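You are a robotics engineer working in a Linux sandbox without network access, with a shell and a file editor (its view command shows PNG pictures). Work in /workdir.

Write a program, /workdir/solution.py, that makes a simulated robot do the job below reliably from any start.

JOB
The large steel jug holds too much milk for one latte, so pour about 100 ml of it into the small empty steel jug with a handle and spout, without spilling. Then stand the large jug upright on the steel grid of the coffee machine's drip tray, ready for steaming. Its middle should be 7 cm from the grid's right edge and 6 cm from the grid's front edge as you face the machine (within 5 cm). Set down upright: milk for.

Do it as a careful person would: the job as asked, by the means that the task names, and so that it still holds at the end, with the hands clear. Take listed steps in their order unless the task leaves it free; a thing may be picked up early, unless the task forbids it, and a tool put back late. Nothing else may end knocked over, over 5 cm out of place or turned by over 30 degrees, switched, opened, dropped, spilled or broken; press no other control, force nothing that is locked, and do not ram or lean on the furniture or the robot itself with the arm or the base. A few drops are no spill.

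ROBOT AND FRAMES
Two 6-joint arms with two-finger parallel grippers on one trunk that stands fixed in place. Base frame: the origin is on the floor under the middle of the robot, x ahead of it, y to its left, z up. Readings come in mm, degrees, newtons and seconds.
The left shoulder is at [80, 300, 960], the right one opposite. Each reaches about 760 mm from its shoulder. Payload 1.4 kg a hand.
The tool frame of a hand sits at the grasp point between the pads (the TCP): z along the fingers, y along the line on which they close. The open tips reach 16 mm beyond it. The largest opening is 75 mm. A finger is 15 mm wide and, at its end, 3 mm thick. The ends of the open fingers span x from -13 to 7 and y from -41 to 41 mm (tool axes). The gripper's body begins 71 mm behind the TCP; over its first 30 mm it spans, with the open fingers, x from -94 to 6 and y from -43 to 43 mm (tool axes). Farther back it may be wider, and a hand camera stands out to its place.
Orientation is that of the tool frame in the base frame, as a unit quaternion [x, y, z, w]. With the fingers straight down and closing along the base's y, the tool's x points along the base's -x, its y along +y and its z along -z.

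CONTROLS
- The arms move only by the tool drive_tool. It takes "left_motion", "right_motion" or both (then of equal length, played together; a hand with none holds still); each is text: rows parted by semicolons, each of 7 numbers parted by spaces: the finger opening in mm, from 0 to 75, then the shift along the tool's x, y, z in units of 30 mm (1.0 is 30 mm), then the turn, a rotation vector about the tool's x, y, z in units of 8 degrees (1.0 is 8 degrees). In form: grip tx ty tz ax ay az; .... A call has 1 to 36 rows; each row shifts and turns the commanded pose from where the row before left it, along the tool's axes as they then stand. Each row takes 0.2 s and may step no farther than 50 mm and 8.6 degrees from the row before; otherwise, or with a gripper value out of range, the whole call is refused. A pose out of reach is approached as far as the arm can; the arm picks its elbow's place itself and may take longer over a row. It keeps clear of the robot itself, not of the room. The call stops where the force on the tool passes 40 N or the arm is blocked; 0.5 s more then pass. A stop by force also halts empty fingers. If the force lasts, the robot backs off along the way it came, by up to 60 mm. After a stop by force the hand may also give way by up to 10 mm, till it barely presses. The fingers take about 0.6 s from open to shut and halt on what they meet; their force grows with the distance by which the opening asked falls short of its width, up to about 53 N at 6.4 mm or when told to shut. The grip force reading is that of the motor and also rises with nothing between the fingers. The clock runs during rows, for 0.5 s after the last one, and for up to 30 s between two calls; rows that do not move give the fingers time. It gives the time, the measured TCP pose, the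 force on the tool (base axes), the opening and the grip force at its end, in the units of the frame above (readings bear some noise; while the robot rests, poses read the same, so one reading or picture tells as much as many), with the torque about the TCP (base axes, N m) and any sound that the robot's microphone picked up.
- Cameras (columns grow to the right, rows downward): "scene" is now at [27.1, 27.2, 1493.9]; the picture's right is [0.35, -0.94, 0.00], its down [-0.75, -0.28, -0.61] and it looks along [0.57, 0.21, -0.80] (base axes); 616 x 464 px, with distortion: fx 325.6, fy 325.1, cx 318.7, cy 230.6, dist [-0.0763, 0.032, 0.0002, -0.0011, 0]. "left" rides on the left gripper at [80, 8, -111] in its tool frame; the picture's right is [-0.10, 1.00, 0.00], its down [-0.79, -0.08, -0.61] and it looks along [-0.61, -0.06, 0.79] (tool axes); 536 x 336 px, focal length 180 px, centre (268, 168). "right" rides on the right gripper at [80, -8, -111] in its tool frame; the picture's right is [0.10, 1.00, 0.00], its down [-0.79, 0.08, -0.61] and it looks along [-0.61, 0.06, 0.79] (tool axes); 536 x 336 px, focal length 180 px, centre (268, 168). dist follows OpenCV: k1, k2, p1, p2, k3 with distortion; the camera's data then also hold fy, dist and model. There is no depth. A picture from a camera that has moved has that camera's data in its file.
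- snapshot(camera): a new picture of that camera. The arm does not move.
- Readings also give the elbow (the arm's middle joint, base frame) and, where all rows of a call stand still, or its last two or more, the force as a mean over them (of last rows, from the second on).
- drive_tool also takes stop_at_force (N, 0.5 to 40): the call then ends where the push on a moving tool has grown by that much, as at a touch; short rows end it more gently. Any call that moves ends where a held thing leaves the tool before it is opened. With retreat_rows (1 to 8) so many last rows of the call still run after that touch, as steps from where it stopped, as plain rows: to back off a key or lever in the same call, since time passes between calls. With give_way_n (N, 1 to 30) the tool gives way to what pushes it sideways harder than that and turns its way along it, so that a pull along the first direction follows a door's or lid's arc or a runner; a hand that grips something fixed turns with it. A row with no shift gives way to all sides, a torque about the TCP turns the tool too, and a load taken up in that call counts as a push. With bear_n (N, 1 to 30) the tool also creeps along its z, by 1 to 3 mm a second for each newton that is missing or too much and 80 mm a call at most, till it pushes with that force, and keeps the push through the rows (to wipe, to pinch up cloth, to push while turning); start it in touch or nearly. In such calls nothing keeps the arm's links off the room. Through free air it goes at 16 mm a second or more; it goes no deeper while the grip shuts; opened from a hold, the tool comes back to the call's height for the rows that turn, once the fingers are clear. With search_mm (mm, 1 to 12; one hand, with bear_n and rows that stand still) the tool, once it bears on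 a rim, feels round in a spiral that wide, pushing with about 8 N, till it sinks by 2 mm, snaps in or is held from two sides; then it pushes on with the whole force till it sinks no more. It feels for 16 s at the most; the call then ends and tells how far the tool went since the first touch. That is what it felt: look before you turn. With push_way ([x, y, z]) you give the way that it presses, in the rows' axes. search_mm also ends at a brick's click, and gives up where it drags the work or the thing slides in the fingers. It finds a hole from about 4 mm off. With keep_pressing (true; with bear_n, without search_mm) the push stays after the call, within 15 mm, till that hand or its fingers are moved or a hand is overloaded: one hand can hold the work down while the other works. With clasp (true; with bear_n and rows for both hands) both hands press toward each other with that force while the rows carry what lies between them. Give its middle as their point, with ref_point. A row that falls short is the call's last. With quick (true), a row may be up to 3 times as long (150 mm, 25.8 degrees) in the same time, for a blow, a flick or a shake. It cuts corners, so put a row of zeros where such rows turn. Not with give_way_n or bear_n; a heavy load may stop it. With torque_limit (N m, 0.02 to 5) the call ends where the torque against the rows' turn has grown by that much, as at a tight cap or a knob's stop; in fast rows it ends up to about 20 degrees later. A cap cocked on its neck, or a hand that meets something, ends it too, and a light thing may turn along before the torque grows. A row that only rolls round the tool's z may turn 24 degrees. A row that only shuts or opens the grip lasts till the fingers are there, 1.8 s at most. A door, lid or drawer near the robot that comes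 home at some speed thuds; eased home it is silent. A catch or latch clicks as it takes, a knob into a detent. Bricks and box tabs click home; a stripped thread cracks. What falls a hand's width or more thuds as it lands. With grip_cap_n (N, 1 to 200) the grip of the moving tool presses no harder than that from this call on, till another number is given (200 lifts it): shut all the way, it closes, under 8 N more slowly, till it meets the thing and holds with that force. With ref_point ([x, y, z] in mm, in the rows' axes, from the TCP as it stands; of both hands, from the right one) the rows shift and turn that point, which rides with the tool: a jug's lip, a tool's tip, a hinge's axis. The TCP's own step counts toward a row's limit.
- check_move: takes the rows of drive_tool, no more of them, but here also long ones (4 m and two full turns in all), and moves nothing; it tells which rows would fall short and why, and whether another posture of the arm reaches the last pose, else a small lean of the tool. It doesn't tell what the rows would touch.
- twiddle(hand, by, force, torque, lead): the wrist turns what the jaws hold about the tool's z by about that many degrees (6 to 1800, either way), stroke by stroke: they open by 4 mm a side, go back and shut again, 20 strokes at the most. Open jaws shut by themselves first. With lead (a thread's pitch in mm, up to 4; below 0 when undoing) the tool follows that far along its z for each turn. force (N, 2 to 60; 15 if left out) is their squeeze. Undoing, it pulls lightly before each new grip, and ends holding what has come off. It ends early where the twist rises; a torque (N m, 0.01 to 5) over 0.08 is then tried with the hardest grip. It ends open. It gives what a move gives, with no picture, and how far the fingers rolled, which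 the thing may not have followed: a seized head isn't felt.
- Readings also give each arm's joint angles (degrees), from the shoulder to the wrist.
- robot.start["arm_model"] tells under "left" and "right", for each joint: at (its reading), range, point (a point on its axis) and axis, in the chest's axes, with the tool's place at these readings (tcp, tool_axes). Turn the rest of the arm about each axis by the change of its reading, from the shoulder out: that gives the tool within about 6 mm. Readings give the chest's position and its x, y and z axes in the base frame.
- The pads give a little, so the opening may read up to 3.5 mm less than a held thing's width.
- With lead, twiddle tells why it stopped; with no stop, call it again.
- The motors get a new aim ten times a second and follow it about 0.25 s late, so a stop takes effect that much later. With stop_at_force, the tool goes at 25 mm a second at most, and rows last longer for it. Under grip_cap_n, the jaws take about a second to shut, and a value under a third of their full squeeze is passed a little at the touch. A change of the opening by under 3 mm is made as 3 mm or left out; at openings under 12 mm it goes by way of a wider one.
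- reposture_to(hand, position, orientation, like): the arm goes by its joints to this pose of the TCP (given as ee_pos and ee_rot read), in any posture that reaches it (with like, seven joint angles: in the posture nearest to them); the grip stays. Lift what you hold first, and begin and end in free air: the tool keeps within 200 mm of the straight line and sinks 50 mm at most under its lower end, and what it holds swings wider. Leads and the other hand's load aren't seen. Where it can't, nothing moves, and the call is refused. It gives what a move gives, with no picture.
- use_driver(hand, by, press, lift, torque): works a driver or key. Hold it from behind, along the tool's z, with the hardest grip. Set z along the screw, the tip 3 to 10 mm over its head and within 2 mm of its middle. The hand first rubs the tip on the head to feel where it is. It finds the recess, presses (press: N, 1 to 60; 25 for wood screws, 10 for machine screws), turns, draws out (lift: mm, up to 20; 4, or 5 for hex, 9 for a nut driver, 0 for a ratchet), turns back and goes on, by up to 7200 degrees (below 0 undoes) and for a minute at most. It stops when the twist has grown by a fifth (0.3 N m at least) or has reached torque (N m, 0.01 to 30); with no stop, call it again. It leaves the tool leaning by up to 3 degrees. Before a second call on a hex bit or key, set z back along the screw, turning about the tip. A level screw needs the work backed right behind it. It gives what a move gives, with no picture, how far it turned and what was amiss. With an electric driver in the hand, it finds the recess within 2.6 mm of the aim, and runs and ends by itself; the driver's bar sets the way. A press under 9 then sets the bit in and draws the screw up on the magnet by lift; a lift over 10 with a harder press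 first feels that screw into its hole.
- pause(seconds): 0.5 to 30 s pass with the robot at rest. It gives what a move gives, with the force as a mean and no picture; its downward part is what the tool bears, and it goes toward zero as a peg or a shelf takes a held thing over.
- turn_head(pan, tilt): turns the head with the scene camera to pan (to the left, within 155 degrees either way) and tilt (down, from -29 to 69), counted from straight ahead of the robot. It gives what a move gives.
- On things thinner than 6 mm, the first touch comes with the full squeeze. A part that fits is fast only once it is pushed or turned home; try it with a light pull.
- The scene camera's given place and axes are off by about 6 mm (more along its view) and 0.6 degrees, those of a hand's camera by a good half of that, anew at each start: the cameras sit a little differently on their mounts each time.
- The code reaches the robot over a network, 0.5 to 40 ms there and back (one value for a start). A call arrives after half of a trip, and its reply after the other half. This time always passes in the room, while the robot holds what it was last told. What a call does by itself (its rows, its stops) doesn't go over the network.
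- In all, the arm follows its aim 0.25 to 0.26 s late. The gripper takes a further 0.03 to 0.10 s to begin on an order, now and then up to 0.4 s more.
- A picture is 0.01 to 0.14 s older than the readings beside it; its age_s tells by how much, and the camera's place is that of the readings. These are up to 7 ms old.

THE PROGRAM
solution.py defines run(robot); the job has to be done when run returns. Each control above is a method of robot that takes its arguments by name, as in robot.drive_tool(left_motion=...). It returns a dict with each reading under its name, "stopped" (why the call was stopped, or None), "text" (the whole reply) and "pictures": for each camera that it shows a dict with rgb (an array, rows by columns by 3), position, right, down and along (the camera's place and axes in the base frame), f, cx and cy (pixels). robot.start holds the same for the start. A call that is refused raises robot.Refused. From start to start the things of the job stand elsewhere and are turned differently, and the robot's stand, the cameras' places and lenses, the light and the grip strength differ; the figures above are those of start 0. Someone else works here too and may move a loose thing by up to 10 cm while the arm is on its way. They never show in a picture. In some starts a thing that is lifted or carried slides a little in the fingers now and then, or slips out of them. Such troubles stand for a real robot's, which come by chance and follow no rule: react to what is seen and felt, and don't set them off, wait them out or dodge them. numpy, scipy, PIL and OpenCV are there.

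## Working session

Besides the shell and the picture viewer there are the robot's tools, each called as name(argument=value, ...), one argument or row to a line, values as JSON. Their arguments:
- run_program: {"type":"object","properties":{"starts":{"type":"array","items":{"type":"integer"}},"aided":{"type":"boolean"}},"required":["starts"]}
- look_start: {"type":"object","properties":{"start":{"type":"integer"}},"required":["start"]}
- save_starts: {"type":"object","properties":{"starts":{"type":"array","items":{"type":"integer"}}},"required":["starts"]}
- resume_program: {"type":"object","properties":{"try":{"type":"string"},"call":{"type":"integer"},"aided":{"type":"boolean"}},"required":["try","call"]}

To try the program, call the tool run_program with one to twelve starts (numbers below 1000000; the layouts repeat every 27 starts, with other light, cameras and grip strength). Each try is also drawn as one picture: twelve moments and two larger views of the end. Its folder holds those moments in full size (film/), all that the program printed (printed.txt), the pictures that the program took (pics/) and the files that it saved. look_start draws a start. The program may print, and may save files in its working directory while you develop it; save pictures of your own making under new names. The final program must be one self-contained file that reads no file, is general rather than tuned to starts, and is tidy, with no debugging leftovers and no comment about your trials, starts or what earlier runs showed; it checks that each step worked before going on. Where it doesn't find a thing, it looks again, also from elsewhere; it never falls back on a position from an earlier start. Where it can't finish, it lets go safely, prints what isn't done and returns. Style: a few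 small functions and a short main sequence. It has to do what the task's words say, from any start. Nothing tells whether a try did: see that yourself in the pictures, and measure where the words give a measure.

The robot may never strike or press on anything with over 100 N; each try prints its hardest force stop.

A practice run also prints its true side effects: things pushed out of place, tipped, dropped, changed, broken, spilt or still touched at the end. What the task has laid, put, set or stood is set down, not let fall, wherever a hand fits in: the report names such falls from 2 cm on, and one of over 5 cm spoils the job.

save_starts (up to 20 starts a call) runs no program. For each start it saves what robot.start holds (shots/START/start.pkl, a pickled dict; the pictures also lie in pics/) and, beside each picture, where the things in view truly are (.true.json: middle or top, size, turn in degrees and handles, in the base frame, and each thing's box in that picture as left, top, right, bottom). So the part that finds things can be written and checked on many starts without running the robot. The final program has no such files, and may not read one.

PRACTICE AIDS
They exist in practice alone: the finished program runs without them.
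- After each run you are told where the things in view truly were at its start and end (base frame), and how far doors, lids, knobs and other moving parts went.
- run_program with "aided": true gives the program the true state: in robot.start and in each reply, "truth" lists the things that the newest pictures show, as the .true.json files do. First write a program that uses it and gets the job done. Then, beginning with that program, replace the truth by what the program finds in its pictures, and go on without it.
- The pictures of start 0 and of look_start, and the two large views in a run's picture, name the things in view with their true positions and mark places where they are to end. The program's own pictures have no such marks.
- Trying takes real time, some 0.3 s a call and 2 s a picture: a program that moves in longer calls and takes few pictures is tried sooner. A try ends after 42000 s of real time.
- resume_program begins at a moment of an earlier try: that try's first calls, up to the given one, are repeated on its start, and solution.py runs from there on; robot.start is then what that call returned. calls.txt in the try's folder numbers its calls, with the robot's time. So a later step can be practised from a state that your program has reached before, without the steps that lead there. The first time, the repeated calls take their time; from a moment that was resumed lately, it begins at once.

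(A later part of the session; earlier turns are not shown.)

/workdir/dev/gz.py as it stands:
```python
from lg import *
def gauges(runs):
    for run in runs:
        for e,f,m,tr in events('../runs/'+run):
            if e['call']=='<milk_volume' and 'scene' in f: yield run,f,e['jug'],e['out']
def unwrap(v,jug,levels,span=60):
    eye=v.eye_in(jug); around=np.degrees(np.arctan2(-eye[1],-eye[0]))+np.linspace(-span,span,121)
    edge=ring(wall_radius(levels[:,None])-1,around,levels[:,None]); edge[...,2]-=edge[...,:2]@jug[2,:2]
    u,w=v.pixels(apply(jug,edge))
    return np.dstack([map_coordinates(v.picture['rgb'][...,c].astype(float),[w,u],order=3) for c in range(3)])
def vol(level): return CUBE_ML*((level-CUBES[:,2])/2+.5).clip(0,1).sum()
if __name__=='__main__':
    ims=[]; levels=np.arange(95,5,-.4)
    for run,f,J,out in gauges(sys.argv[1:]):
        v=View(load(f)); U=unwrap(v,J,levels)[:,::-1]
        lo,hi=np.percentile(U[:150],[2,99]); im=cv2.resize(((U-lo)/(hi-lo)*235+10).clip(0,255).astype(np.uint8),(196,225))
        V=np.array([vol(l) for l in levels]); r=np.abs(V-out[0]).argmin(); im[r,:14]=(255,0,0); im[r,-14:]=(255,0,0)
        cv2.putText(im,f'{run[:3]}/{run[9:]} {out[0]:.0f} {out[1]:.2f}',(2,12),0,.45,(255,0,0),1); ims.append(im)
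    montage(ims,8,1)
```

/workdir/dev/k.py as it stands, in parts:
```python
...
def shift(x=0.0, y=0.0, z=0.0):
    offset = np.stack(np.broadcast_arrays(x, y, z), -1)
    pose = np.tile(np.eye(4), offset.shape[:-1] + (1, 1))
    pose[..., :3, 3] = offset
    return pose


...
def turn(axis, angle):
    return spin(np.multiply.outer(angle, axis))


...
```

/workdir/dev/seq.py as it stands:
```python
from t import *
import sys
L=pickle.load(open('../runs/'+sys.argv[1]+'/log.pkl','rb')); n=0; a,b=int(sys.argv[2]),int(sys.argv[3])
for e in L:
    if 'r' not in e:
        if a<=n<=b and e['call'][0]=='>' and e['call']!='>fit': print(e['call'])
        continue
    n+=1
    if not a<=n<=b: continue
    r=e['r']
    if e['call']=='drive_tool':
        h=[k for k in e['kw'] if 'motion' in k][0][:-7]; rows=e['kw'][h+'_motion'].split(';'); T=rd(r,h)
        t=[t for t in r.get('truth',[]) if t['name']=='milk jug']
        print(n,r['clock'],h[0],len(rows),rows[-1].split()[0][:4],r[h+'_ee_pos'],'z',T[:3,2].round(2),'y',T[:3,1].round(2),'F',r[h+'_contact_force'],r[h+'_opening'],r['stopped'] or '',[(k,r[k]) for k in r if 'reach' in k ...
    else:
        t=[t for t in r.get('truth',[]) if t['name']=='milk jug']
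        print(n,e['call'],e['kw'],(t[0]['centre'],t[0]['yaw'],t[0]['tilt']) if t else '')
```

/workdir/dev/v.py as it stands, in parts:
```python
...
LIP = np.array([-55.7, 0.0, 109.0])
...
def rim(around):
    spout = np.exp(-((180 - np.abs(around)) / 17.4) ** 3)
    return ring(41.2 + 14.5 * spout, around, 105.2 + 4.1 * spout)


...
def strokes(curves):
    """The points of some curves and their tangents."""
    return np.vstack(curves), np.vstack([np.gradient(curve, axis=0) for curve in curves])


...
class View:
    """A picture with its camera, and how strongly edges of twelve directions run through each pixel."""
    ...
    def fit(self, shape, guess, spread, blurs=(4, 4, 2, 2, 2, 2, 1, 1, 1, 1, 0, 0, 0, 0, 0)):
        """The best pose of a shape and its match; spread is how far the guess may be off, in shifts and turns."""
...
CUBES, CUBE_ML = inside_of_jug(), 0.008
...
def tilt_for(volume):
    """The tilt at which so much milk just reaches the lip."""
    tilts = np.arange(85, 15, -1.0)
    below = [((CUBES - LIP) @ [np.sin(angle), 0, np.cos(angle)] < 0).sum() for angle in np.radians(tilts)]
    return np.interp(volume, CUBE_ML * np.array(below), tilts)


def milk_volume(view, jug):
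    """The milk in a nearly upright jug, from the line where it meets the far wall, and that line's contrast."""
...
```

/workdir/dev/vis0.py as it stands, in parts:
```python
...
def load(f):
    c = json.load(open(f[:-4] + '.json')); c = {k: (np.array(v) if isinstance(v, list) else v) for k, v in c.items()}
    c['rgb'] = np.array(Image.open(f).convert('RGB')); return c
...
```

View /tmp/b.png

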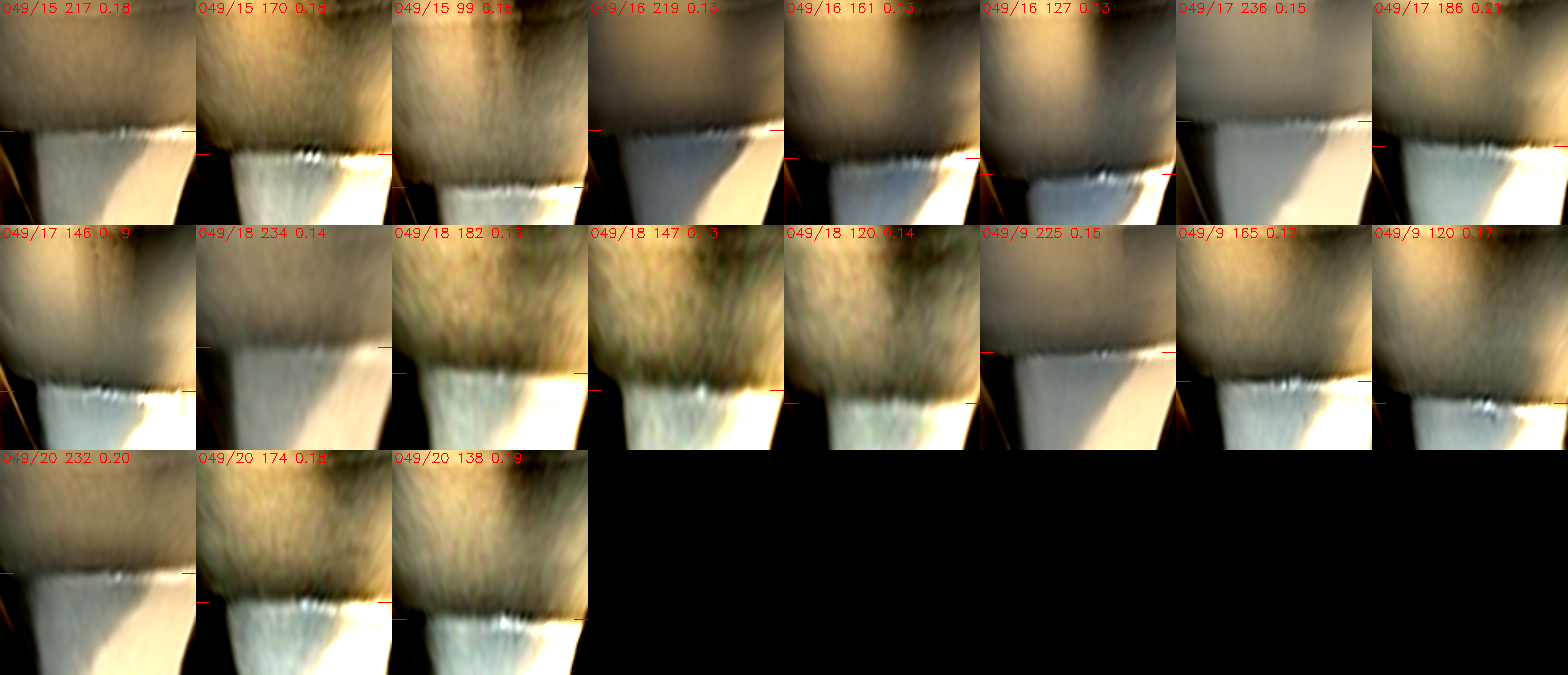

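View /tmp/a.png

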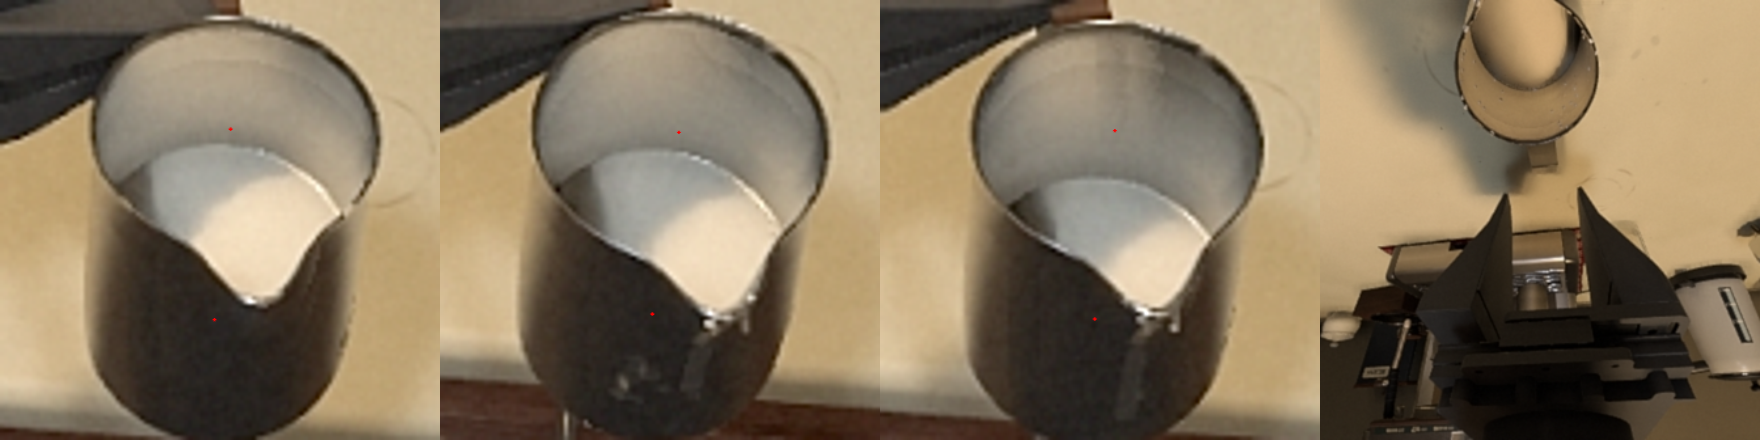

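```bash
cd /workdir/dev; cat > po2.py <<'E'
from j import *
D=[[(58.9,170.2),(64.5,99.4)],[(59.3,161.2),(63.6,127.4)],[(57.1,185.6),(61.5,145.7)],[(56.5,181.8),(61.3,147),(63.9,119.5)],[(57.9,174.1),(62.1,137.9)],[(58.7,165.1),(62.9,119.5)],[(56.4,198.4),(62.8,147)],[(53.9,223.7),(57.8,188.2),(60.1,162.5)],[(54.8,218.7),(61.6,161.2)],[(62.6,119.5),(66.7,84.5)],[(59.7,165.1),(64.3,124.8)],[(56.6,209.8),(62.5,156.1)]]
def tf(volume,head):
    tilts = np.arange(85, 15, -1.0)
    below = [((CUBES - LIP) @ [np.sin(a), 0, np.cos(a)] < head).sum() for a in np.radians(tilts)]
    return np.interp(volume, CUBE_ML * np.array(below), tilts)
for head in (0,3,5,6,7):
    off=[[t-tf(v,head) for t,v in d] for d in D]
    dd=np.concatenate([np.diff(o) for o in off]); o0=np.array([o[0] for o in off])
    print(head,'first %.2f sd %.2f'%(o0.mean(),o0.std()),'change %.2f med %.2f sd %.2f'%(dd.mean(),np.median(dd),dd.std()),dd.round(1))
E
python po2.py; python seq.py 049_start15 83 90; python seq.py 049_start18 60 112 | cut -c1-200 | head -60
```

```text
0 first 4.97 sd 0.69 change 0.51 med 0.68 sd 0.87 [-1.7  0.9  0.7  1.5 -0.2  0.7 -0.4  1.6  0.8 -0.1  1.6  0.1  0.6  1. ]
3 first 2.90 sd 0.69 change 0.50 med 0.62 sd 0.87 [-1.7  1.   0.6  1.5 -0.2  0.6 -0.3  1.6  0.8 -0.1  1.6  0.   0.6  1. ]
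5 first 1.47 sd 0.70 change 0.51 med 0.67 sd 0.86 [-1.6  0.9  0.6  1.5 -0.2  0.7 -0.4  1.6  0.7 -0.   1.6  0.1  0.6  1. ]
6 first 0.75 sd 0.69 change 0.50 med 0.65 sd 0.87 [-1.7  0.9  0.6  1.5 -0.2  0.7 -0.4  1.6  0.8 -0.   1.6  0.   0.6  1.1]
7 first 0.03 sd 0.71 change 0.48 med 0.65 sd 0.88 [-1.8  0.9  0.6  1.5 -0.2  0.7 -0.5  1.6  0.8 -0.   1.6  0.1  0.5  1. ]
83 222.3 l 13 0.00 [756.8, 174.9, 1066.4] z [0.8 0.6 0. ] y [ 0. -0. -1.] F [1.7, -0.2, 1.6] 2.7   ([784.0, 138.0, 1017.0], 113.0, 1)
84 223.4 l 3 0.00 [754.1, 174.0, 1065.5] z [0.8 0.6 0. ] y [ 0. -0. -1.] F [-0.9, 0.0, -1.0] 2.7   ([782.0, 139.0, 1017.0], 114.0, 0)
85 225.2 l 5 42.0 [754.2, 174.2, 1060.6] z [ 0.8  0.6 -0. ] y [ 0. -0. -1.] F [4.9, -1.0, -0.6] 41.7   ([782.0, 139.0, 1016.0], 114.0, 0)
86 227.1 l 7 42.0 [703.1, 137.4, 1055.8] z [ 0.8  0.6 -0. ] y [-0.  0. -1.] F [8.9, -3.2, -0.8] 41.7   ([782.0, 139.0, 1016.0], 114.0, 0)
87 229.1 l 7 42.0 [644.1, 137.8, 1087.4] z [ 0.8  0.6 -0. ] y [-0. -0. -1.] F [6.4, -1.9, -1.0] 41.7   ([782.0, 139.0, 1016.0], 114.0, 0)
88 236.2 l 33 42.0 [222.2, 534.3, 1133.8] z [ 0.3  0.5 -0.8] y [-0.8  0.6  0. ] F [1.3, -0.3, -2.1] 41.7   ([782.0, 139.0, 1016.0], 114.0, 0)
89 snapshot {'camera': 'scene'} ([782.0, 139.0, 1016.0], 114.0, 0)
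60 snapshot {'camera': 'scene'} ([254.0, -18.0, 1149.0], 12.0, 1)
>find
>milk_volume
>tip
61 161.2 l 9 0.00 [301.9, 0.1, 1197.4] z [ 0.3 -1.  -0. ] y [-0.4 -0.1 -0.9] F [3.1, -0.7, -2.7] 2.8   ([243.0, -23.0, 1169.0], 12.0, 23)
62 165.6 l 19 0.00 [569.1, 426.1, 1118.0] z [ 0.9 -0.4 -0. ] y [-0.2 -0.4 -0.9] F [-4.3, -3.4, -4.2] 2.8   ([548.0, 370.0, 1093.0], 63.0, 23)
63 168.3 l 11 0.00 [572.6, 425.5, 1116.5] z [ 0.9 -0.4 -0. ] y [-0. -0. -1.] F [-0.5, -1.2, -7.4] 2.8   ([556.0, 382.0, 1071.0], 63.0, 1)
64 169.3 l 2 0.00 [574.4, 423.2, 1125.7] z [ 0.9 -0.4  0. ] y [-0. -0. -1.] F [-1.7, -0.9, -4.9] 2.8   ([559.0, 382.0, 1080.0], 62.0, 1)
65 snapshot {'camera': 'scene'} ([559.0, 382.0, 1080.0], 62.0, 1)
>find
66 175.2 l 23 0.00 [551.0, 384.7, 1118.8] z [ 0.9 -0.5  0.1] y [ 0.4  0.6 -0.7] F [4.1, 3.1, -4.1] 2.8   ([559.0, 383.0, 1056.0], 65.0, 47)
67 snapshot {'camera': 'scene'} ([559.0, 383.0, 1056.0], 65.0, 47)
>find
68 177.8 l 6 0.00 [549.5, 377.9, 1100.8] z [ 0.9 -0.5  0. ] y [ 0.4  0.6 -0.7] F [-4.5, -1.4, -5.2] 2.8   ([555.0, 378.0, 1038.0], 59.0, 47)
69 185.2 l 34 0.00 [539.3, 359.4, 1103.9] z [ 0.9 -0.5  0. ] y [ 0.4  0.8 -0.5] F [4.2, 1.7, -3.0] 2.8   ([552.0, 373.0, 1043.0], 58.0, 61)
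70 190.6 l 24 0.00 [560.0, 400.1, 1123.3] z [ 0.9 -0.5  0. ] y [-0. -0. -1.] F [-0.4, 0.5, -2.1] 2.8   ([541.0, 357.0, 1078.0], 58.0, 1)
71 192.9 l 9 0.00 [559.2, 400.5, 1115.1] z [ 0.9 -0.5 -0. ] y [-0.2 -0.4 -0.9] F [0.9, 1.6, -1.4] 2.8   ([533.0, 347.0, 1091.0], 59.0, 23)
72 197.3 l 19 0.00 [299.2, -3.4, 1199.6] z [ 0.2 -1.  -0. ] y [-0.4 -0.1 -0.9] F [3.2, -1.3, -2.7] 2.8   ([240.0, -25.0, 1172.0], 11.0, 23)
73 200.0 l 11 0.00 [300.4, -0.7, 1198.9] z [ 0.2 -1.  -0. ] y [-0. -0. -1.] F [-3.0, 0.8, -6.2] 2.8   ([254.0, -20.0, 1150.0], 11.0, 0)
74 pause {'seconds': 1.0} ([254.0, -20.0, 1150.0], 11.0, 0)
75 snapshot {'camera': 'scene'} ([254.0, -20.0, 1150.0], 11.0, 0)
>find
>milk_volume
>tip
76 204.8 l 9 0.00 [301.2, -1.3, 1198.2] z [ 0.2 -1.  -0. ] y [-0.4 -0.1 -0.9] F [4.1, -1.3, -1.9] 2.8   ([242.0, -23.0, 1170.0], 11.0, 23)
77 209.2 l 19 0.00 [574.8, 425.7, 1119.4] z [ 0.9 -0.4 -0. ] y [-0.2 -0.4 -0.9] F [-3.9, -3.6, -5.3] 2.8   ([553.0, 370.0, 1095.0], 62.0, 23)
78 212.0 l 11 0.00 [573.8, 424.0, 1115.1] z [ 0.9 -0.4 -0. ] y [-0. -0. -1.] F [0.6, -0.2, -6.9] 2.8   ([558.0, 380.0, 1070.0], 62.0, 1)
79 212.9 l 2 0.00 [574.8, 423.9, 1123.9] z [ 0.9 -0.4  0. ] y [-0. -0. -1.] F [1.1, 0.7, -4.9] 2.8   ([559.0, 381.0, 1078.0], 62.0, 1)
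80 snapshot {'camera': 'scene'} ([559.0, 381.0, 1078.0], 62.0, 1)
>find
81 218.9 l 24 0.00 [549.8, 381.5, 1117.7] z [ 0.9 -0.5  0. ] y [ 0.4  0.7 -0.7] F [4.1, 2.5, -2.3] 2.8   ([558.0, 384.0, 1055.0], 61.0, 50)
82 snapshot {'camera': 'scene'} ([558.0, 384.0, 1055.0], 61.0, 50)
>find
83 221.4 l 6 0.00 [548.7, 374.7, 1101.5] z [ 0.9 -0.5  0. ] y [ 0.4  0.7 -0.7] F [-4.0, -1.7, -3.1] 2.8   ([556.0, 378.0, 1039.0], 57.0, 50)
84 222.4 l 2 0.00 [551.1, 379.2, 1100.9] z [ 0.9 -0.5  0. ] y [ 0.4  0.7 -0.7] F [-4.5, -1.7, -4.3] 2.8   ([559.0, 380.0, 1038.0], 57.0, 50)
85 229.3 l 32 0.00 [543.9, 364.3, 1109.2] z [ 0.9 -0.5  0. ] y [ 0.4  0.8 -0.5] F [3.9, 2.2, -4.3] 2.8   ([558.0, 380.0, 1049.0], 57.0, 63)
86 234.7 l 24 0.00 [564.9, 408.0, 1124.7] z [ 0.9 -0.5  0. ] y [ 0. -0. -1.] F [-0.6, -0.8, -2.1] 2.8   ([547.0, 365.0, 1079.0], 58.0, 1)
87 237.1 l 9 0.00 [563.2, 402.2, 1115.2] z [ 0.9 -0.5 -0. ] y [-0.2 -0.4 -0.9] F [-5.5, -1.6, -2.0] 2.8   ([536.0, 349.0, 1092.0], 57.0, 23)
88 241.4 l 19 0.00 [306.2, 1.0, 1199.1] z [ 0.2 -1.   0. ] y [-0.4 -0.1 -0.9] F [2.9, -1.0, -1.8] 2.8   ([246.0, -20.0, 1172.0], 9.0, 23)
89 244.2 l 11 0.00 [305.3, 1.5, 1198.3] z [ 0.2 -1.  -0. ] y [-0. -0. -1.] F [-0.6, -0.7, -5.1] 2.8   ([258.0, -18.0, 1150.0], 10.0, 1)
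90 pause {'seconds': 1.0} ([258.0, -18.0, 1150.0], 10.0, 1)
91 snapshot {'camera': 'scene'} ([258.0, -18.0, 1150.0], 10.0, 1)
>find
>milk_volume
>stand_on_grid
92 249.0 l 9 0.00 [304.7, 0.4, 1197.4] z [ 0.2 -1.   0. ] y [-0.4 -0.1 -0.9] F [2.9, 0.2, -0.7] 2.8   ([245.0, -21.0, 1170.0], 10.0, 23)
93 254.1 l 23 0.00 [639.6, 199.4, 1131.5] z [ 1.   0.2 -0. ] y [ 0.1 -0.4 -0.9] F [-4.6, 0.9, -3.6] 2.8   ([652.0, 140.0, 1105.0], 96.0, 23)
94 256.9 l 11 0.00 [641.9, 197.5, 1128.9] z [ 1.   0.2 -0. ] y [-0. -0. -1.] F [2.7, -0.4, -4.6] 2.8   ([651.0, 152.0, 1081.0], 96.0, 1)
95 257.8 l 2 0.00 [643.1, 196.3, 1138.3] z [ 1.   0.1 -0. ] y [ 0. -0. -1.] F [0.6, 0.2, -5.1] 2.8   ([653.0, 152.0, 1090.0], 96.0, 0)
96 258.7 l 2 0.00 [642.6, 197.2, 1142.5] z [1.  0.2 0. ] y [ 0. -0. -1.] F [0.2, -0.5, -4.4] 2.8   ([653.0, 152.0, 1095.0], 96.0, 1)
97 snapshot {'camera': 'scene'} ([653.0, 152.0, 1095.0], 96.0, 1)
>find
98 263.5 l 18 0.00 [628.2, 173.3, 1125.2] z [0.8 0.6 0. ] y [ 0.1 -0.1 -1. ] F [-5.6, 2.2, -3.7] 2.8   ([658.0, 138.0, 1081.0], 124.0, 2)
99 264.4 l 2 0.00 [630.3, 171.6, 1118.6] z [0.8 0.6 0. ] y [ 0. -0. -1.] F [-3.3, 1.3, -2.8] 2.8   ([659.0, 137.0, 1073.0], 123.0, 1)
100 268.8 l 19 0.00 [748.7, 171.5, 1088.0] z [0.8 0.6 0. ] y [ 0. -0. -1.] F [-5.9, 2.5, -2.9] 2.8   ([779.0, 137.0, 1041.0], 124.0, 1)
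>set_down
101 270.7 l 7 0.00 [750.2, 171.3, 1072.7] z [0.8 0.6 0. ] y [ 0. -0. -1.] F [2.6, -0.7, 0.2] 2.8   ([781.0, 137.0, 1026.0], 124.0, 1)
102 273.9 l 13 0.00 [750.3, 171.1, 1062.5] z [0.8 0.6 0. ] y [ 0. -0. -1.] F [-1.3, -0.5, 1.1] 2.8   ([780.0, 137.0, 1017.0], 123.0, 1)
103 275.0 l 3 0.00 [748.6, 170.4, 1062.5] z [0.8 0.6 0. ] y [ 0. -0. -1.] F [7.8, -2.6, 2.1] 2.8   ([779.0, 137.0, 1017.0], 124.0, 2)
104 278.0 l 5 42.0 [748.6, 169.8, 1062.7] z [0.8 0.6 0. ] y [ 0. -0. -1.] F [0.5, 0.1, 1.6] 41.9   ([781.0, 137.0, 1016.0], 123.0, 0)
```

```bash
cd /workdir/dev; cat >> po2.py <<'E'
off=[[t-tf(v,0) for t,v in d] for d in D]
for o in off: print(np.round(o,1))
pairs=np.array([(a,b) for o in off for a,b in zip(o,o[1:])])
print('later',pairs[:,1].mean(),pairs[:,1].std())
for prior in (5.2,5.5):
  for c in (0,.4,.7,1,5):
    e=pairs[:,1]-(pairs[:,0]+np.clip(prior-pairs[:,0],-c,c)); print(prior,c,e.mean().round(2),e.std().round(2),(-10.6*e).round())
E
python po2.py | tail -24
```

```text
7 first 0.03 sd 0.71 change 0.48 med 0.65 sd 0.88 [-1.8  0.9  0.6  1.5 -0.2  0.7 -0.5  1.6  0.8 -0.   1.6  0.1  0.5  1. ]
[5.2 3.6]
[4.8 5.7]
[4.8 5.5]
[3.9 5.4 5.2]
[4.6 5.3]
[4.6 4.2]
[5.3 6.9]
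[5.  5.8 5.7]
[5.5 7.1]
[3.9 4. ]
[5.6 6.1]
[6.5 7.5]
later 5.567418919933041 1.1047742660215405
5.2 0 0.51 0.87 [ 18. -10.  -7. -16.   2.  -8.   4. -17.  -8.   1. -17.  -1.  -6. -11.]
5.2 0.4 0.45 0.93 [ 17.  -5.  -3. -12.   0.  -3.   8. -18.  -6.  -4. -20.   3. -10. -15.]
5.2 0.7 0.41 0.99 [ 17.  -5.  -3.  -9.   0.  -1.  11. -18.  -6.  -6. -20.   7. -10. -18.]
5.2 1 0.39 1.04 [ 17.  -5.  -3.  -6.   0.  -1.  11. -18.  -6.  -6. -20.  10. -10. -22.]
5.2 5 0.37 1.1 [ 17.  -5.  -3.  -2.   0.  -1.  11. -18.  -6.  -6. -20.  13. -10. -24.]
5.5 0 0.51 0.87 [ 18. -10.  -7. -16.   2.  -8.   4. -17.  -8.   1. -17.  -1.  -6. -11.]
5.5 0.4 0.32 0.93 [ 21.  -5.  -3. -12.   3.  -3.   8. -15.  -4.  -2. -17.   3.  -7. -15.]
5.5 0.7 0.21 0.99 [ 21.  -2.   0.  -9.   3.  -0.  12. -15.  -3.  -2. -17.   7.  -7. -18.]
5.5 1 0.16 1.05 [ 21.  -2.   0.  -6.   3.   2.  14. -15.  -3.  -2. -17.  10.  -7. -21.]
5.5 5 0.07 1.1 [ 21.  -2.   0.   1.   3.   2.  14. -15.  -3.  -2. -17.  16.  -7. -21.]
```

```bash
cd /workdir; grep -n -i pause runs/049_start15/calls.txt | cut -c1-100; cat > solution.py <<'E'
def run(robot):
    for k in range(12):
        robot.snapshot(camera="scene")
        robot.pause(seconds=0.5+0.037*k)
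E
```

```text
4:4 9.7 s pause
24:24 64.3 s pause
41:41 108.6 s pause
58:58 153.1 s pause
73:73 196.9 s pause
```

resume_program(
  try="049_start15",
  call=57,
  aided=true,
)

```text
start 15: the program ran to its end; ended at 167 s after 24 calls; force stops 0; side effects: milk jug is still touched; picture: runs/050_start15/film.png
truly, at the start (base frame, mm): milk jug middle [519.0, 92.0, 955.0], turned 0.0 degrees; small milk jug middle [566.0, 234.0, 945.0], turned 78.0 degrees; brewing spot top [792.0, 122.0, 961.0], turned -90.0 degrees; top coffee cabinet drawer middle [555.0, 100.0, 771.0], slid to 0.0 (shut 0.0, open 475.0)
truly, at the end (base frame, mm): milk jug middle [258.0, -8.0, 1148.0], turned 13.0 degrees; small milk jug middle [566.0, 234.0, 945.0], turned 78.0 degrees; brewing spot top [792.0, 122.0, 961.0], turned -90.0 degrees
truly, parts that move: top coffee cabinet drawer slides from 0 (shut) to 475 (open) mm: 0 at the start, 0 to 0 on the way, 0 at the end; steam wand turns from 0 (shut) to 45 (open) degrees: -0 at the start, -0 to -0 on the way, -0 at the end; two-cup button slides from 0 (shut) to 2 (open) mm: -0 at the start, -0 to -0 on the way, -0 at the end; one-cup button slides from 0 (shut) to 2 (open) mm: -0 at the start, -0 to -0 on the way, -0 at the end; program button slides from 0 (shut) to 2 (open) mm: -0 at the start, -0 to -0 on the way, -0 at the end; dose dial turns from 0 (shut) to 60 (open) degrees: 60 at the start, 60 to 60 on the way, 60 at the end; grind button slides from 0 (shut) to 2 (open) mm: -0 at the start, -0 to -0 on the way, -0 at the end; power button slides from 0 (shut) to 2 (open) mm: -0 at the start, -0 to -0 on the way, -0 at the end
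```

```bash
cd /workdir/dev; python - <<'E'
from gz import *
G=list(gauges(['049_start15'])); J=G[1][2]
fs=sorted(glob.glob('../runs/050_start15/pics/*scene.png'))
print(len(fs))
for f in fs[-13:]:
    v=View(load(f)); J2,m=v.fit(bare_jug_outline,J,[10,10,3.6,0,0,5]); print(f[-13:],'%.1f %.2f'%milk_volume(v,J),'%.1f'%milk_volume(v,J2)[0],J2[:3,3].round(1))
v=View(load(G[1][1]))
for dz in (-6,-3,0,3,6):
    d=(mid(J)-v.eye); g=shift(*(d*dz/d[2]))@J
    J2,m=v.fit(bare_jug_outline,g,[5,5,0,0,0,5]); print(dz,m,milk_volume(v,J2))
for ax in (X,Y):
  for a in (-2,2):
    g=shift(*mid(J))@turn(ax,a)@shift(*-mid(J))@J
    J2,m=v.fit(bare_jug_outline,g,[5,5,0,0,0,5]); print(ax,a,m,milk_volume(v,J2))
E
```

```text
12
078_scene.png 170.2 0.18 175.4 [ 247.9   -9.9 1086.6]
080_scene.png 170.2 0.19 175.4 [ 247.7  -10.7 1086.5]
082_scene.png 170.2 0.18 174.1 [ 247.9  -10.5 1086.2]
084_scene.png 170.2 0.18 172.8 [ 247.7  -10.6 1086.8]
086_scene.png 170.2 0.18 176.6 [ 247.8  -10.4 1086.1]
088_scene.png 170.2 0.18 174.1 [ 247.7  -10.3 1087. ]
090_scene.png 170.2 0.19 175.4 [ 247.7  -10.1 1086.7]
092_scene.png 170.2 0.18 174.1 [ 247.6  -10.5 1086.7]
094_scene.png 170.2 0.18 172.8 [ 247.6  -10.4 1087. ]
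096_scene.png 170.2 0.19 175.4 [ 247.9  -10.6 1086.1]
098_scene.png 170.2 0.19 174.1 [ 247.9  -10.5 1086.3]
100_scene.png 170.2 0.18 171.5 [ 247.7  -10.6 1087. ]
-6 0.52350944 (np.float64(175.36), np.float64(0.19288657363842016))
-3 0.52104187 (np.float64(172.8), np.float64(0.1862315593697842))
0 0.51497746 (np.float64(167.648), np.float64(0.18356871770115446))
3 0.51685375 (np.float64(163.784), np.float64(0.18072271105798182))
6 0.5190498 (np.float64(153.48), np.float64(0.1761295732672553))
[1. 0. 0.] -2 0.47552124 (np.float64(154.768), np.float64(0.17625064529009318))
[1. 0. 0.] 2 0.50085545 (np.float64(162.496), np.float64(0.19515835254401515))
[0. 1. 0.] -2 0.48108622 (np.float64(145.712), np.float64(0.1796847899691622))
[0. 1. 0.] 2 0.50046915 (np.float64(176.64000000000001), np.float64(0.18438655471419338))
```

```bash
cd /workdir/dev; cat > po3.py <<'E'
from gz import *
from j import joints,chain
runs=['049_start15','049_start16','049_start17','049_start18','049_start20','049_start9','037_start10','037_start3','037_start5','037_start7','047_start8','048_start10']
T=[[58.9,64.5],[59.3,63.6],[57.1,61.5],[56.5,61.3,63.9],[57.9,62.1],[58.7,62.9],[56.4,62.8],[53.9,57.8,60.1],[54.8,61.6],[62.6,66.7],[59.7,64.3],[56.6,62.5]]
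def rim_outline(eye): return strokes([rim(np.r_[-180:-140:2.0, -140:140:3.0, 140:181:2.0])])
def far_rim(eye):
    a=np.degrees(np.arctan2(-eye[1],-eye[0]))+np.linspace(-100,100,70)
    return strokes([rim((a+180)%360-180)])
M={'orig':lambda v,J:J,
 'rim':lambda v,J:v.fit(rim_outline,J,[2,2,0,0,0,1],(1,0,0,0,0))[0],
 'rimz':lambda v,J:v.fit(rim_outline,J,[3,3,3,0,0,1],(1,0,0,0,0,0,0))[0],
 'far':lambda v,J:v.fit(far_rim,J,[2,2,0,0,0,0],(1,0,0,0,0))[0],
 'free':lambda v,J:v.fit(bare_jug_outline,J,[5,5,5,1.5,1.5,2],(1,1,1,0,0,0,0,0,0,0))[0],
 'zfree':lambda v,J:v.fit(bare_jug_outline,J,[6,6,8,0,0,2],(1,1,1,0,0,0,0,0,0,0))[0],
}
R={k:[] for k in M}
for run in runs:
    G=[(View(load(f)),J) for _,f,J,_ in gauges([run])]
    for k in M: R[k].append([milk_volume(v,M[k](v,J))[0] for v,J in G])
    print(run,' | '.join(' '.join('%.0f'%x for x in R[k][-1]) for k in M))
for k in M:
    off=[np.array(t)-[tilt_for(x) for x in vs[-len(t):]] for t,vs in zip(T,R[k])]
    dd=np.concatenate([np.diff(o) for o in off]); print(k,'first %.2f sd %.2f'%(np.mean([o[0] for o in off]),np.std([o[0] for o in off])),'change %.2f sd %.2f'%(dd.mean(),dd.std()),dd.round(1),[round(v[0]-v[-1]) for v in R[k]])
E
python po3.py
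```

```text
049_start15 217 170 99 | 206 150 93 | 203 150 95 | 214 172 97 | 242 180 102 | 222 174 98
049_start16 219 161 127 | 202 146 113 | 210 144 114 | 210 142 123 | 229 172 138 | 224 170 130
049_start17 236 186 146 | 219 159 120 | 219 156 117 | 245 156 114 | 245 205 148 | 235 184 138
049_start18 234 182 147 120 | 235 183 142 117 | 235 183 142 117 | 246 183 148 113 | 241 187 151 110 | 235 182 147 106
049_start20 232 174 138 | 216 160 111 | 211 148 110 | 241 162 110 | 259 179 129 | 240 174 117
049_start9 225 165 120 | 211 157 118 | 212 160 120 | 210 168 126 | 242 169 135 | 234 165 105
037_start10 240 198 147 | 237 198 151 | 239 198 150 | 240 196 146 | 241 195 151 | 239 198 146
037_start3 275 224 188 162 | 269 219 172 153 | 288 220 169 153 | 302 216 175 137 | 289 242 174 165 | 289 244 184 166
037_start5 256 219 161 | 252 214 156 | 253 216 156 | 255 216 127 | 261 229 160 | 257 220 159
037_start7 183 120 85 | 177 118 82 | 179 117 80 | 177 117 82 | 189 131 117 | 182 121 93
047_start8 217 165 125 | 214 161 130 | 216 162 131 | 225 173 135 | 227 166 134 | 220 169 123
048_start10 247 210 156 | 242 200 146 | 242 200 144 | 237 178 144 | 250 201 157 | 242 210 155
orig first 4.97 sd 0.69 change 0.51 sd 0.87 [-1.7  0.9  0.7  1.5 -0.2  0.7 -0.4  1.6  0.8 -0.   1.6  0.1  0.6  1. ] [118, 91, 90, 114, 95, 105, 93, 113, 95, 99, 93, 91]
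rim first 4.12 sd 0.97 change 0.52 sd 0.79 [-0.5  0.9  0.4  0.9  0.  -0.8  0.2  2.  -0.3  0.6  1.6 -0.1  1.5  0.9] [113, 89, 99, 118, 105, 93, 86, 116, 96, 95, 84, 97]
rimz first 4.04 sd 1.17 change 0.58 sd 0.71 [-0.2  1.2  0.4  0.9  0.   0.2  0.1  1.9 -0.7  0.8  1.4 -0.2  1.5  0.8] [108, 96, 102, 118, 101, 93, 89, 134, 97, 99, 85, 98]
far first 4.24 sd 1.12 change 0.18 sd 1.47 [-2.1  2.4  0.1  1.5 -1.1 -1.1  0.1  1.7  0.3 -1.4 -1.5  0.   1.   2.7] [117, 86, 131, 133, 131, 84, 94, 165, 127, 95, 90, 93]
free first 5.60 sd 0.70 change 0.44 sd 1.59 [-2.3  1.1 -0.8  1.4 -1.6 -0.7  0.9  2.4 -2.1  1.5  0.6  2.6  1.4  1.9] [140, 91, 97, 131, 131, 107, 90, 124, 101, 73, 93, 92]
zfree first 5.25 sd 0.87 change -0.10 sd 1.30 [-2.2  0.3 -0.   1.5 -1.7 -1.5 -2.   1.5 -1.3  0.7  1.3  0.9  0.1  0.9] [124, 94, 97, 129, 123, 129, 93, 122, 98, 89, 96, 88]
```

```bash
cd /workdir; for r in 049_start9 049_start15 049_start16 049_start17 049_start18 049_start20 037_start3 037_start5 037_start7 037_start10; do echo $r $(grep -A1 pause runs/$r/calls.txt | grep -B0 pause | while read n t s c; do p=$(sed -n "$((n-1))p" runs/$r/calls.txt | grep -c drive_tool); [ $p = 1 ] && echo $n; done); done; cat > dev/x_dump.py <<'E'
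from scipy.spatial.transform import Rotation
import numpy as np
def run(robot):
    r=robot.pause(seconds=0.5)
    h='left' if r['left_opening']<10 else 'right'
    s=-np.sign(Rotation.from_quat(r[h+'_ee_rot']).as_matrix()[2,1])
    robot.drive_tool(**{h+'_motion':';'.join([f'0 0 0 0 0 0 {s}']*16+['0 0 0 0 0 0 0']*15)})
E
cp dev/x_dump.py solution.py
```

```text
049_start9 43 58 73
049_start15 41 58 73
049_start16 60 75 90
049_start17 42 58 73
049_start18 44 59 74 90
049_start20 65 81 97
037_start3 47 58 70 82
037_start5 47 58 70
037_start7 70 84 97
037_start10 61 74 90bash: --: arithmetic syntax error: operand expected (error token is "-")
bash: --: arithmetic syntax error: operand expected (error token is "-")
bash: --: arithmetic syntax error: operand expected (error token is "-")
bash: --: arithmetic syntax error: operand expected (error token is "-")
bash: --: arithmetic syntax error: operand expected (error token is "-")
bash: --: arithmetic syntax error: operand expected (error token is "-")
bash: --: arithmetic syntax error: operand expected (error token is "-")
bash: --: arithmetic syntax error: operand expected (error token is "-")
bash: --: arithmetic syntax error: operand expected (error token is "-")
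bash: --: arithmetic syntax error: operand expected (error token is "-")
bash: --: arithmetic syntax error: operand expected (error token is "-")
bash: --: arithmetic syntax error: operand expected (error token is "-")
bash: --: arithmetic syntax error: operand expected (error token is "-")
bash: --: arithmetic syntax error: operand expected (error token is "-")
bash: --: arithmetic syntax error: operand expected (error token is "-")
bash: --: arithmetic syntax error: operand expected (error token is "-")
bash: --: arithmetic syntax error: operand expected (error token is "-")
bash: --: arithmetic syntax error: operand expected (error token is "-")
bash: --: arithmetic syntax error: operand expected (error token is "-")
bash: --: arithmetic syntax error: operand expected (error token is "-")
bash: --: arithmetic syntax error: operand expected (error token is "-")
bash: --: arithmetic syntax error: operand expected (error token is "-")
bash: --: arithmetic syntax error: operand expected (error token is "-")
bash: --: arithmetic syntax error: operand expected (error token is "-")
bash: --: arithmetic syntax error: operand expected (error token is "-")
bash: --: arithmetic syntax error: operand expected (error token is "-")
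bash: --: arithmetic syntax error: operand expected (error token is "-")
bash: --: arithmetic syntax error: operand expected (error token is "-")
bash: --: arithmetic syntax error: operand expected (error token is "-")
bash: --: arithmetic syntax error: operand expected (error token is "-")
bash: --: arithmetic syntax error: operand expected (error token is "-")
bash: --: arithmetic syntax error: operand expected (error token is "-")
bash: --: arithmetic syntax error: operand expected (error token is "-")
bash: --: arithmetic syntax error: operand expected (error token is "-")
bash: --: arithmetic syntax error: operand expected (error token is "-")
bash: --: arithmetic syntax error: operand expected (error token is "-")
bash: --: arithmetic syntax error: operand expected (error token is "-")
bash: --: arithmetic syntax error: operand expected (error token is "-")
bash: --: arithmetic syntax error: operand expected (error token is "-")
bash: --: arithmetic syntax error: operand expected (error token is "-")
bash: --: arithmetic syntax error: operand expected (error token is "-")
bash: --: arithmetic syntax error: operand expected (error token is "-")
bash: --: arithmetic syntax error: operand expected (error token is "-")
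bash: --: arithmetic syntax error: operand expected (error token is "-")
bash: --: arithmetic syntax error: operand expected (error token is "-")
bash: --: arithmetic syntax error: operand expected (error token is "-")
```

resume_program(
  try="049_start15",
  call=57,
)

```text
start 15: the program ran to its end; ended at 159 s after 2 calls; force stops 0; side effects: milk jug tipped; spilled 180 ml or g; milk jug is still touched; something was spilt; picture: runs/051_start15/film.png
truly, at the start (base frame, mm): milk jug middle [519.0, 92.0, 955.0], turned 0.0 degrees; small milk jug middle [566.0, 234.0, 945.0], turned 78.0 degrees; brewing spot top [792.0, 122.0, 961.0], turned -90.0 degrees; top coffee cabinet drawer middle [555.0, 100.0, 771.0], slid to 0.0 (shut 0.0, open 475.0)
truly, at the end (base frame, mm): milk jug middle [344.0, 45.0, 1197.0], turned -129.0 degrees; small milk jug middle [566.0, 234.0, 945.0], turned 78.0 degrees; brewing spot top [792.0, 122.0, 961.0], turned -90.0 degrees
truly, parts that move: top coffee cabinet drawer slides from 0 (shut) to 475 (open) mm: 0 at the start, 0 to 0 on the way, 0 at the end
```

resume_program(
  try="049_start15",
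  call=41,
)

```text
start 15: the program ran to its end; ended at 116 s after 2 calls; force stops 0; side effects: milk jug tipped; spilled 234 ml or g; milk jug is still touched; something was spilt; picture: runs/052_start15/film.png
truly, at the start (base frame, mm): milk jug middle [519.0, 92.0, 955.0], turned 0.0 degrees; small milk jug middle [566.0, 234.0, 945.0], turned 78.0 degrees; brewing spot top [792.0, 122.0, 961.0], turned -90.0 degrees; top coffee cabinet drawer middle [555.0, 100.0, 771.0], slid to 0.0 (shut 0.0, open 475.0)
truly, at the end (base frame, mm): milk jug middle [359.0, 48.0, 1197.0], turned -127.0 degrees; small milk jug middle [566.0, 234.0, 945.0], turned 78.0 degrees; brewing spot top [792.0, 122.0, 961.0], turned -90.0 degrees; two-cup button middle [749.0, 74.0, 1180.0], slid to -0.0 (shut 0.0, open 2.0)
truly, parts that move: top coffee cabinet drawer slides from 0 (shut) to 475 (open) mm: 0 at the start, 0 to 0 on the way, 0 at the end; steam wand turns from 0 (shut) to 45 (open) degrees: -0 at the start, -0 to -0 on the way, -0 at the end; two-cup button slides from 0 (shut) to 2 (open) mm: -0 at the start, -0 to -0 on the way, -0 at the end; one-cup button slides from 0 (shut) to 2 (open) mm: -0 at the start, -0 to -0 on the way, -0 at the end; program button slides from 0 (shut) to 2 (open) mm: -0 at the start, -0 to -0 on the way, -0 at the end; dose dial turns from 0 (shut) to 60 (open) degrees: 60 at the start, 60 to 60 on the way, 60 at the end; grind button slides from 0 (shut) to 2 (open) mm: -0 at the start, -0 to -0 on the way, -0 at the end; power button slides from 0 (shut) to 2 (open) mm: -0 at the start, -0 to -0 on the way, -0 at the end
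```

resume_program(
  try="049_start15",
  call=73,
)

```text
start 15: the program ran to its end; ended at 205 s after 2 calls; force stops 0; side effects: milk jug tipped; spilled 125 ml or g; milk jug is still touched; something was spilt; picture: runs/053_start15/film.png
truly, at the start (base frame, mm): milk jug middle [519.0, 92.0, 955.0], turned 0.0 degrees; small milk jug middle [566.0, 234.0, 945.0], turned 78.0 degrees; brewing spot top [792.0, 122.0, 961.0], turned -90.0 degrees; top coffee cabinet drawer middle [555.0, 100.0, 771.0], slid to 0.0 (shut 0.0, open 475.0)
truly, at the end (base frame, mm): milk jug middle [367.0, 67.0, 1179.0], turned -120.0 degrees; small milk jug middle [566.0, 234.0, 945.0], turned 78.0 degrees; brewing spot top [792.0, 122.0, 961.0], turned -90.0 degrees; two-cup button middle [749.0, 74.0, 1180.0], slid to -0.0 (shut 0.0, open 2.0); one-cup button middle [749.0, 105.0, 1180.0], slid to -0.0 (shut 0.0, open 2.0)
truly, parts that move: top coffee cabinet drawer slides from 0 (shut) to 475 (open) mm: 0 at the start, 0 to 0 on the way, 0 at the end; grind button slides from 0 (shut) to 2 (open) mm: -0 at the start, -0 to -0 on the way, -0 at the end; power button slides from 0 (shut) to 2 (open) mm: -0 at the start, -0 to -0 on the way, -0 at the end; dose dial turns from 0 (shut) to 60 (open) degrees: 60 at the start, 60 to 60 on the way, 60 at the end; program button slides from 0 (shut) to 2 (open) mm: -0 at the start, -0 to -0 on the way, -0 at the end; one-cup button slides from 0 (shut) to 2 (open) mm: -0 at the start, -0 to -0 on the way, -0 at the end; two-cup button slides from 0 (shut) to 2 (open) mm: -0 at the start, -0 to -0 on the way, -0 at the end; steam wand turns from 0 (shut) to 45 (open) degrees: -0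 at the start, -0 to -0 on the way, -0 at the end
```

resume_program(
  try="049_start16",
  call=60,
)

```text
start 16: the program ran to its end; ended at 164 s after 2 calls; force stops 0; side effects: milk jug tipped; spilled 222 ml or g; milk jug is still touched; something was spilt; picture: runs/054_start16/film.png
truly, at the start (base frame, mm): milk jug middle [514.0, 15.0, 955.0], turned 45.0 degrees; small milk jug middle [499.0, 161.0, 945.0], turned -160.0 degrees; brewing spot top [792.0, 122.0, 961.0], turned -90.0 degrees; top coffee cabinet drawer middle [555.0, 100.0, 771.0], slid to 0.0 (shut 0.0, open 475.0)
truly, at the end (base frame, mm): milk jug middle [360.0, 36.0, 1195.0], turned -160.0 degrees; small milk jug middle [499.0, 161.0, 945.0], turned -160.0 degrees; brewing spot top [792.0, 122.0, 961.0], turned -90.0 degrees
truly, parts that move: top coffee cabinet drawer slides from 0 (shut) to 475 (open) mm: 0 at the start, 0 to 0 on the way, 0 at the end; steam wand turns from 0 (shut) to 45 (open) degrees: -0 at the start, -0 to -0 on the way, -0 at the end; two-cup button slides from 0 (shut) to 2 (open) mm: -0 at the start, -0 to -0 on the way, -0 at the end; one-cup button slides from 0 (shut) to 2 (open) mm: -0 at the start, -0 to -0 on the way, -0 at the end; program button slides from 0 (shut) to 2 (open) mm: -0 at the start, -0 to -0 on the way, -0 at the end; steam dial turns from 0 (shut) to 60 (open) degrees: 0 at the start, 0 to 0 on the way, 0 at the end; dose dial turns from 0 (shut) to 60 (open) degrees: 60 at the start, 60 to 60 on the way, 60 at the end; grind button slides from 0 (shut) to 2 (open) mm: -0 at the start, -0 to -0 on the way, -0 at the end
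```

resume_program(
  try="049_start16",
  call=90,
)

```text
start 16: the program ran to its end; ended at 247 s after 2 calls; force stops 0; side effects: milk jug tipped; spilled 128 ml or g; milk jug is still touched; something was spilt; picture: runs/055_start16/film.png
truly, at the start (base frame, mm): milk jug middle [514.0, 15.0, 955.0], turned 45.0 degrees; small milk jug middle [499.0, 161.0, 945.0], turned -160.0 degrees; brewing spot top [792.0, 122.0, 961.0], turned -90.0 degrees; top coffee cabinet drawer middle [555.0, 100.0, 771.0], slid to 0.0 (shut 0.0, open 475.0)
truly, at the end (base frame, mm): milk jug middle [360.0, 41.0, 1191.0], turned -145.0 degrees; small milk jug middle [499.0, 161.0, 945.0], turned -160.0 degrees; brewing spot top [792.0, 122.0, 961.0], turned -90.0 degrees; two-cup button middle [749.0, 74.0, 1180.0], slid to -0.0 (shut 0.0, open 2.0)
truly, parts that move: top coffee cabinet drawer slides from 0 (shut) to 475 (open) mm: 0 at the start, 0 to 0 on the way, 0 at the end; grind button slides from 0 (shut) to 2 (open) mm: -0 at the start, -0 to -0 on the way, -0 at the end; power button slides from 0 (shut) to 2 (open) mm: -0 at the start, -0 to -0 on the way, -0 at the end; dose dial turns from 0 (shut) to 60 (open) degrees: 60 at the start, 60 to 60 on the way, 60 at the end; program button slides from 0 (shut) to 2 (open) mm: -0 at the start, -0 to -0 on the way, -0 at the end; one-cup button slides from 0 (shut) to 2 (open) mm: -0 at the start, -0 to -0 on the way, -0 at the end; two-cup button slides from 0 (shut) to 2 (open) mm: -0 at the start, -0 to -0 on the way, -0 at the end; steam wand turns from 0 (shut) to 45 (open) degrees: -0 at the start, -0 to -0 on the way, -0 at the end
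```

```bash
cd /workdir; cat solution.py; ls runs | tail -5
```

```text
from scipy.spatial.transform import Rotation
import numpy as np
def run(robot):
    r=robot.pause(seconds=0.5)
    h='left' if r['left_opening']<10 else 'right'
    s=-np.sign(Rotation.from_quat(r[h+'_ee_rot']).as_matrix()[2,1])
    robot.drive_tool(**{h+'_motion':';'.join([f'0 0 0 0 0 0 {s}']*16+['0 0 0 0 0 0 0']*15)})
051_start15
052_start15
053_start15
054_start16
055_start16
```

resume_program(
  try="049_start17",
  call=42,
)

```text
start 17: the program ran to its end; ended at 121 s after 2 calls; force stops 0; side effects: milk jug tipped; spilled 240 ml or g; milk jug is still touched; something was spilt; picture: runs/056_start17/film.png
truly, at the start (base frame, mm): milk jug middle [597.0, 36.0, 955.0], turned -2.0 degrees; small milk jug middle [440.0, 304.0, 945.0], turned 3.0 degrees; brewing spot top [792.0, 122.0, 961.0], turned -90.0 degrees; top coffee cabinet drawer middle [555.0, 100.0, 771.0], slid to 0.0 (shut 0.0, open 475.0)
truly, at the end (base frame, mm): milk jug middle [355.0, 38.0, 1202.0], turned -160.0 degrees; small milk jug middle [440.0, 304.0, 945.0], turned 3.0 degrees; brewing spot top [792.0, 122.0, 961.0], turned -90.0 degrees
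truly, parts that move: top coffee cabinet drawer slides from 0 (shut) to 475 (open) mm: 0 at the start, 0 to 0 on the way, 0 at the end; steam wand turns from 0 (shut) to 45 (open) degrees: -0 at the start, -0 to -0 on the way, -0 at the end; two-cup button slides from 0 (shut) to 2 (open) mm: -0 at the start, -0 to -0 on the way, -0 at the end; one-cup button slides from 0 (shut) to 2 (open) mm: -0 at the start, -0 to -0 on the way, -0 at the end; program button slides from 0 (shut) to 2 (open) mm: -0 at the start, -0 to -0 on the way, -0 at the end; steam dial turns from 0 (shut) to 60 (open) degrees: 0 at the start, 0 to 0 on the way, 0 at the end; dose dial turns from 0 (shut) to 60 (open) degrees: 60 at the start, 60 to 60 on the way, 60 at the end; grind button slides from 0 (shut) to 2 (open) mm: -0 at the start, -0 to -0 on the way, -0 at the end
```

resume_program(
  try="049_start17",
  call=73,
)

```text
start 17: the program ran to its end; ended at 211 s after 2 calls; force stops 0; side effects: milk jug tipped; spilled 151 ml or g; milk jug is still touched; something was spilt; picture: runs/057_start17/film.png
truly, at the start (base frame, mm): milk jug middle [597.0, 36.0, 955.0], turned -2.0 degrees; small milk jug middle [440.0, 304.0, 945.0], turned 3.0 degrees; brewing spot top [792.0, 122.0, 961.0], turned -90.0 degrees; top coffee cabinet drawer middle [555.0, 100.0, 771.0], slid to 0.0 (shut 0.0, open 475.0)
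truly, at the end (base frame, mm): milk jug middle [362.0, 35.0, 1190.0], turned -148.0 degrees; brewing spot top [792.0, 122.0, 961.0], turned -90.0 degrees; two-cup button middle [749.0, 74.0, 1180.0], slid to -0.0 (shut 0.0, open 2.0)
truly, parts that move: top coffee cabinet drawer slides from 0 (shut) to 475 (open) mm: 0 at the start, 0 to 0 on the way, 0 at the end; two-cup button slides from 0 (shut) to 2 (open) mm: -0 at the start, -0 to -0 on the way, -0 at the end; grind button slides from 0 (shut) to 2 (open) mm: -0 at the start, -0 to -0 on the way, -0 at the end; power button slides from 0 (shut) to 2 (open) mm: -0 at the start, -0 to -0 on the way, -0 at the end; dose dial turns from 0 (shut) to 60 (open) degrees: 60 at the start, 60 to 60 on the way, 60 at the end; program button slides from 0 (shut) to 2 (open) mm: -0 at the start, -0 to -0 on the way, -0 at the end; one-cup button slides from 0 (shut) to 2 (open) mm: -0 at the start, -0 to -0 on the way, -0 at the end; steam wand turns from 0 (shut) to 45 (open) degrees: -0 at the start, -0 to -0 on the way, -0 at the end
```

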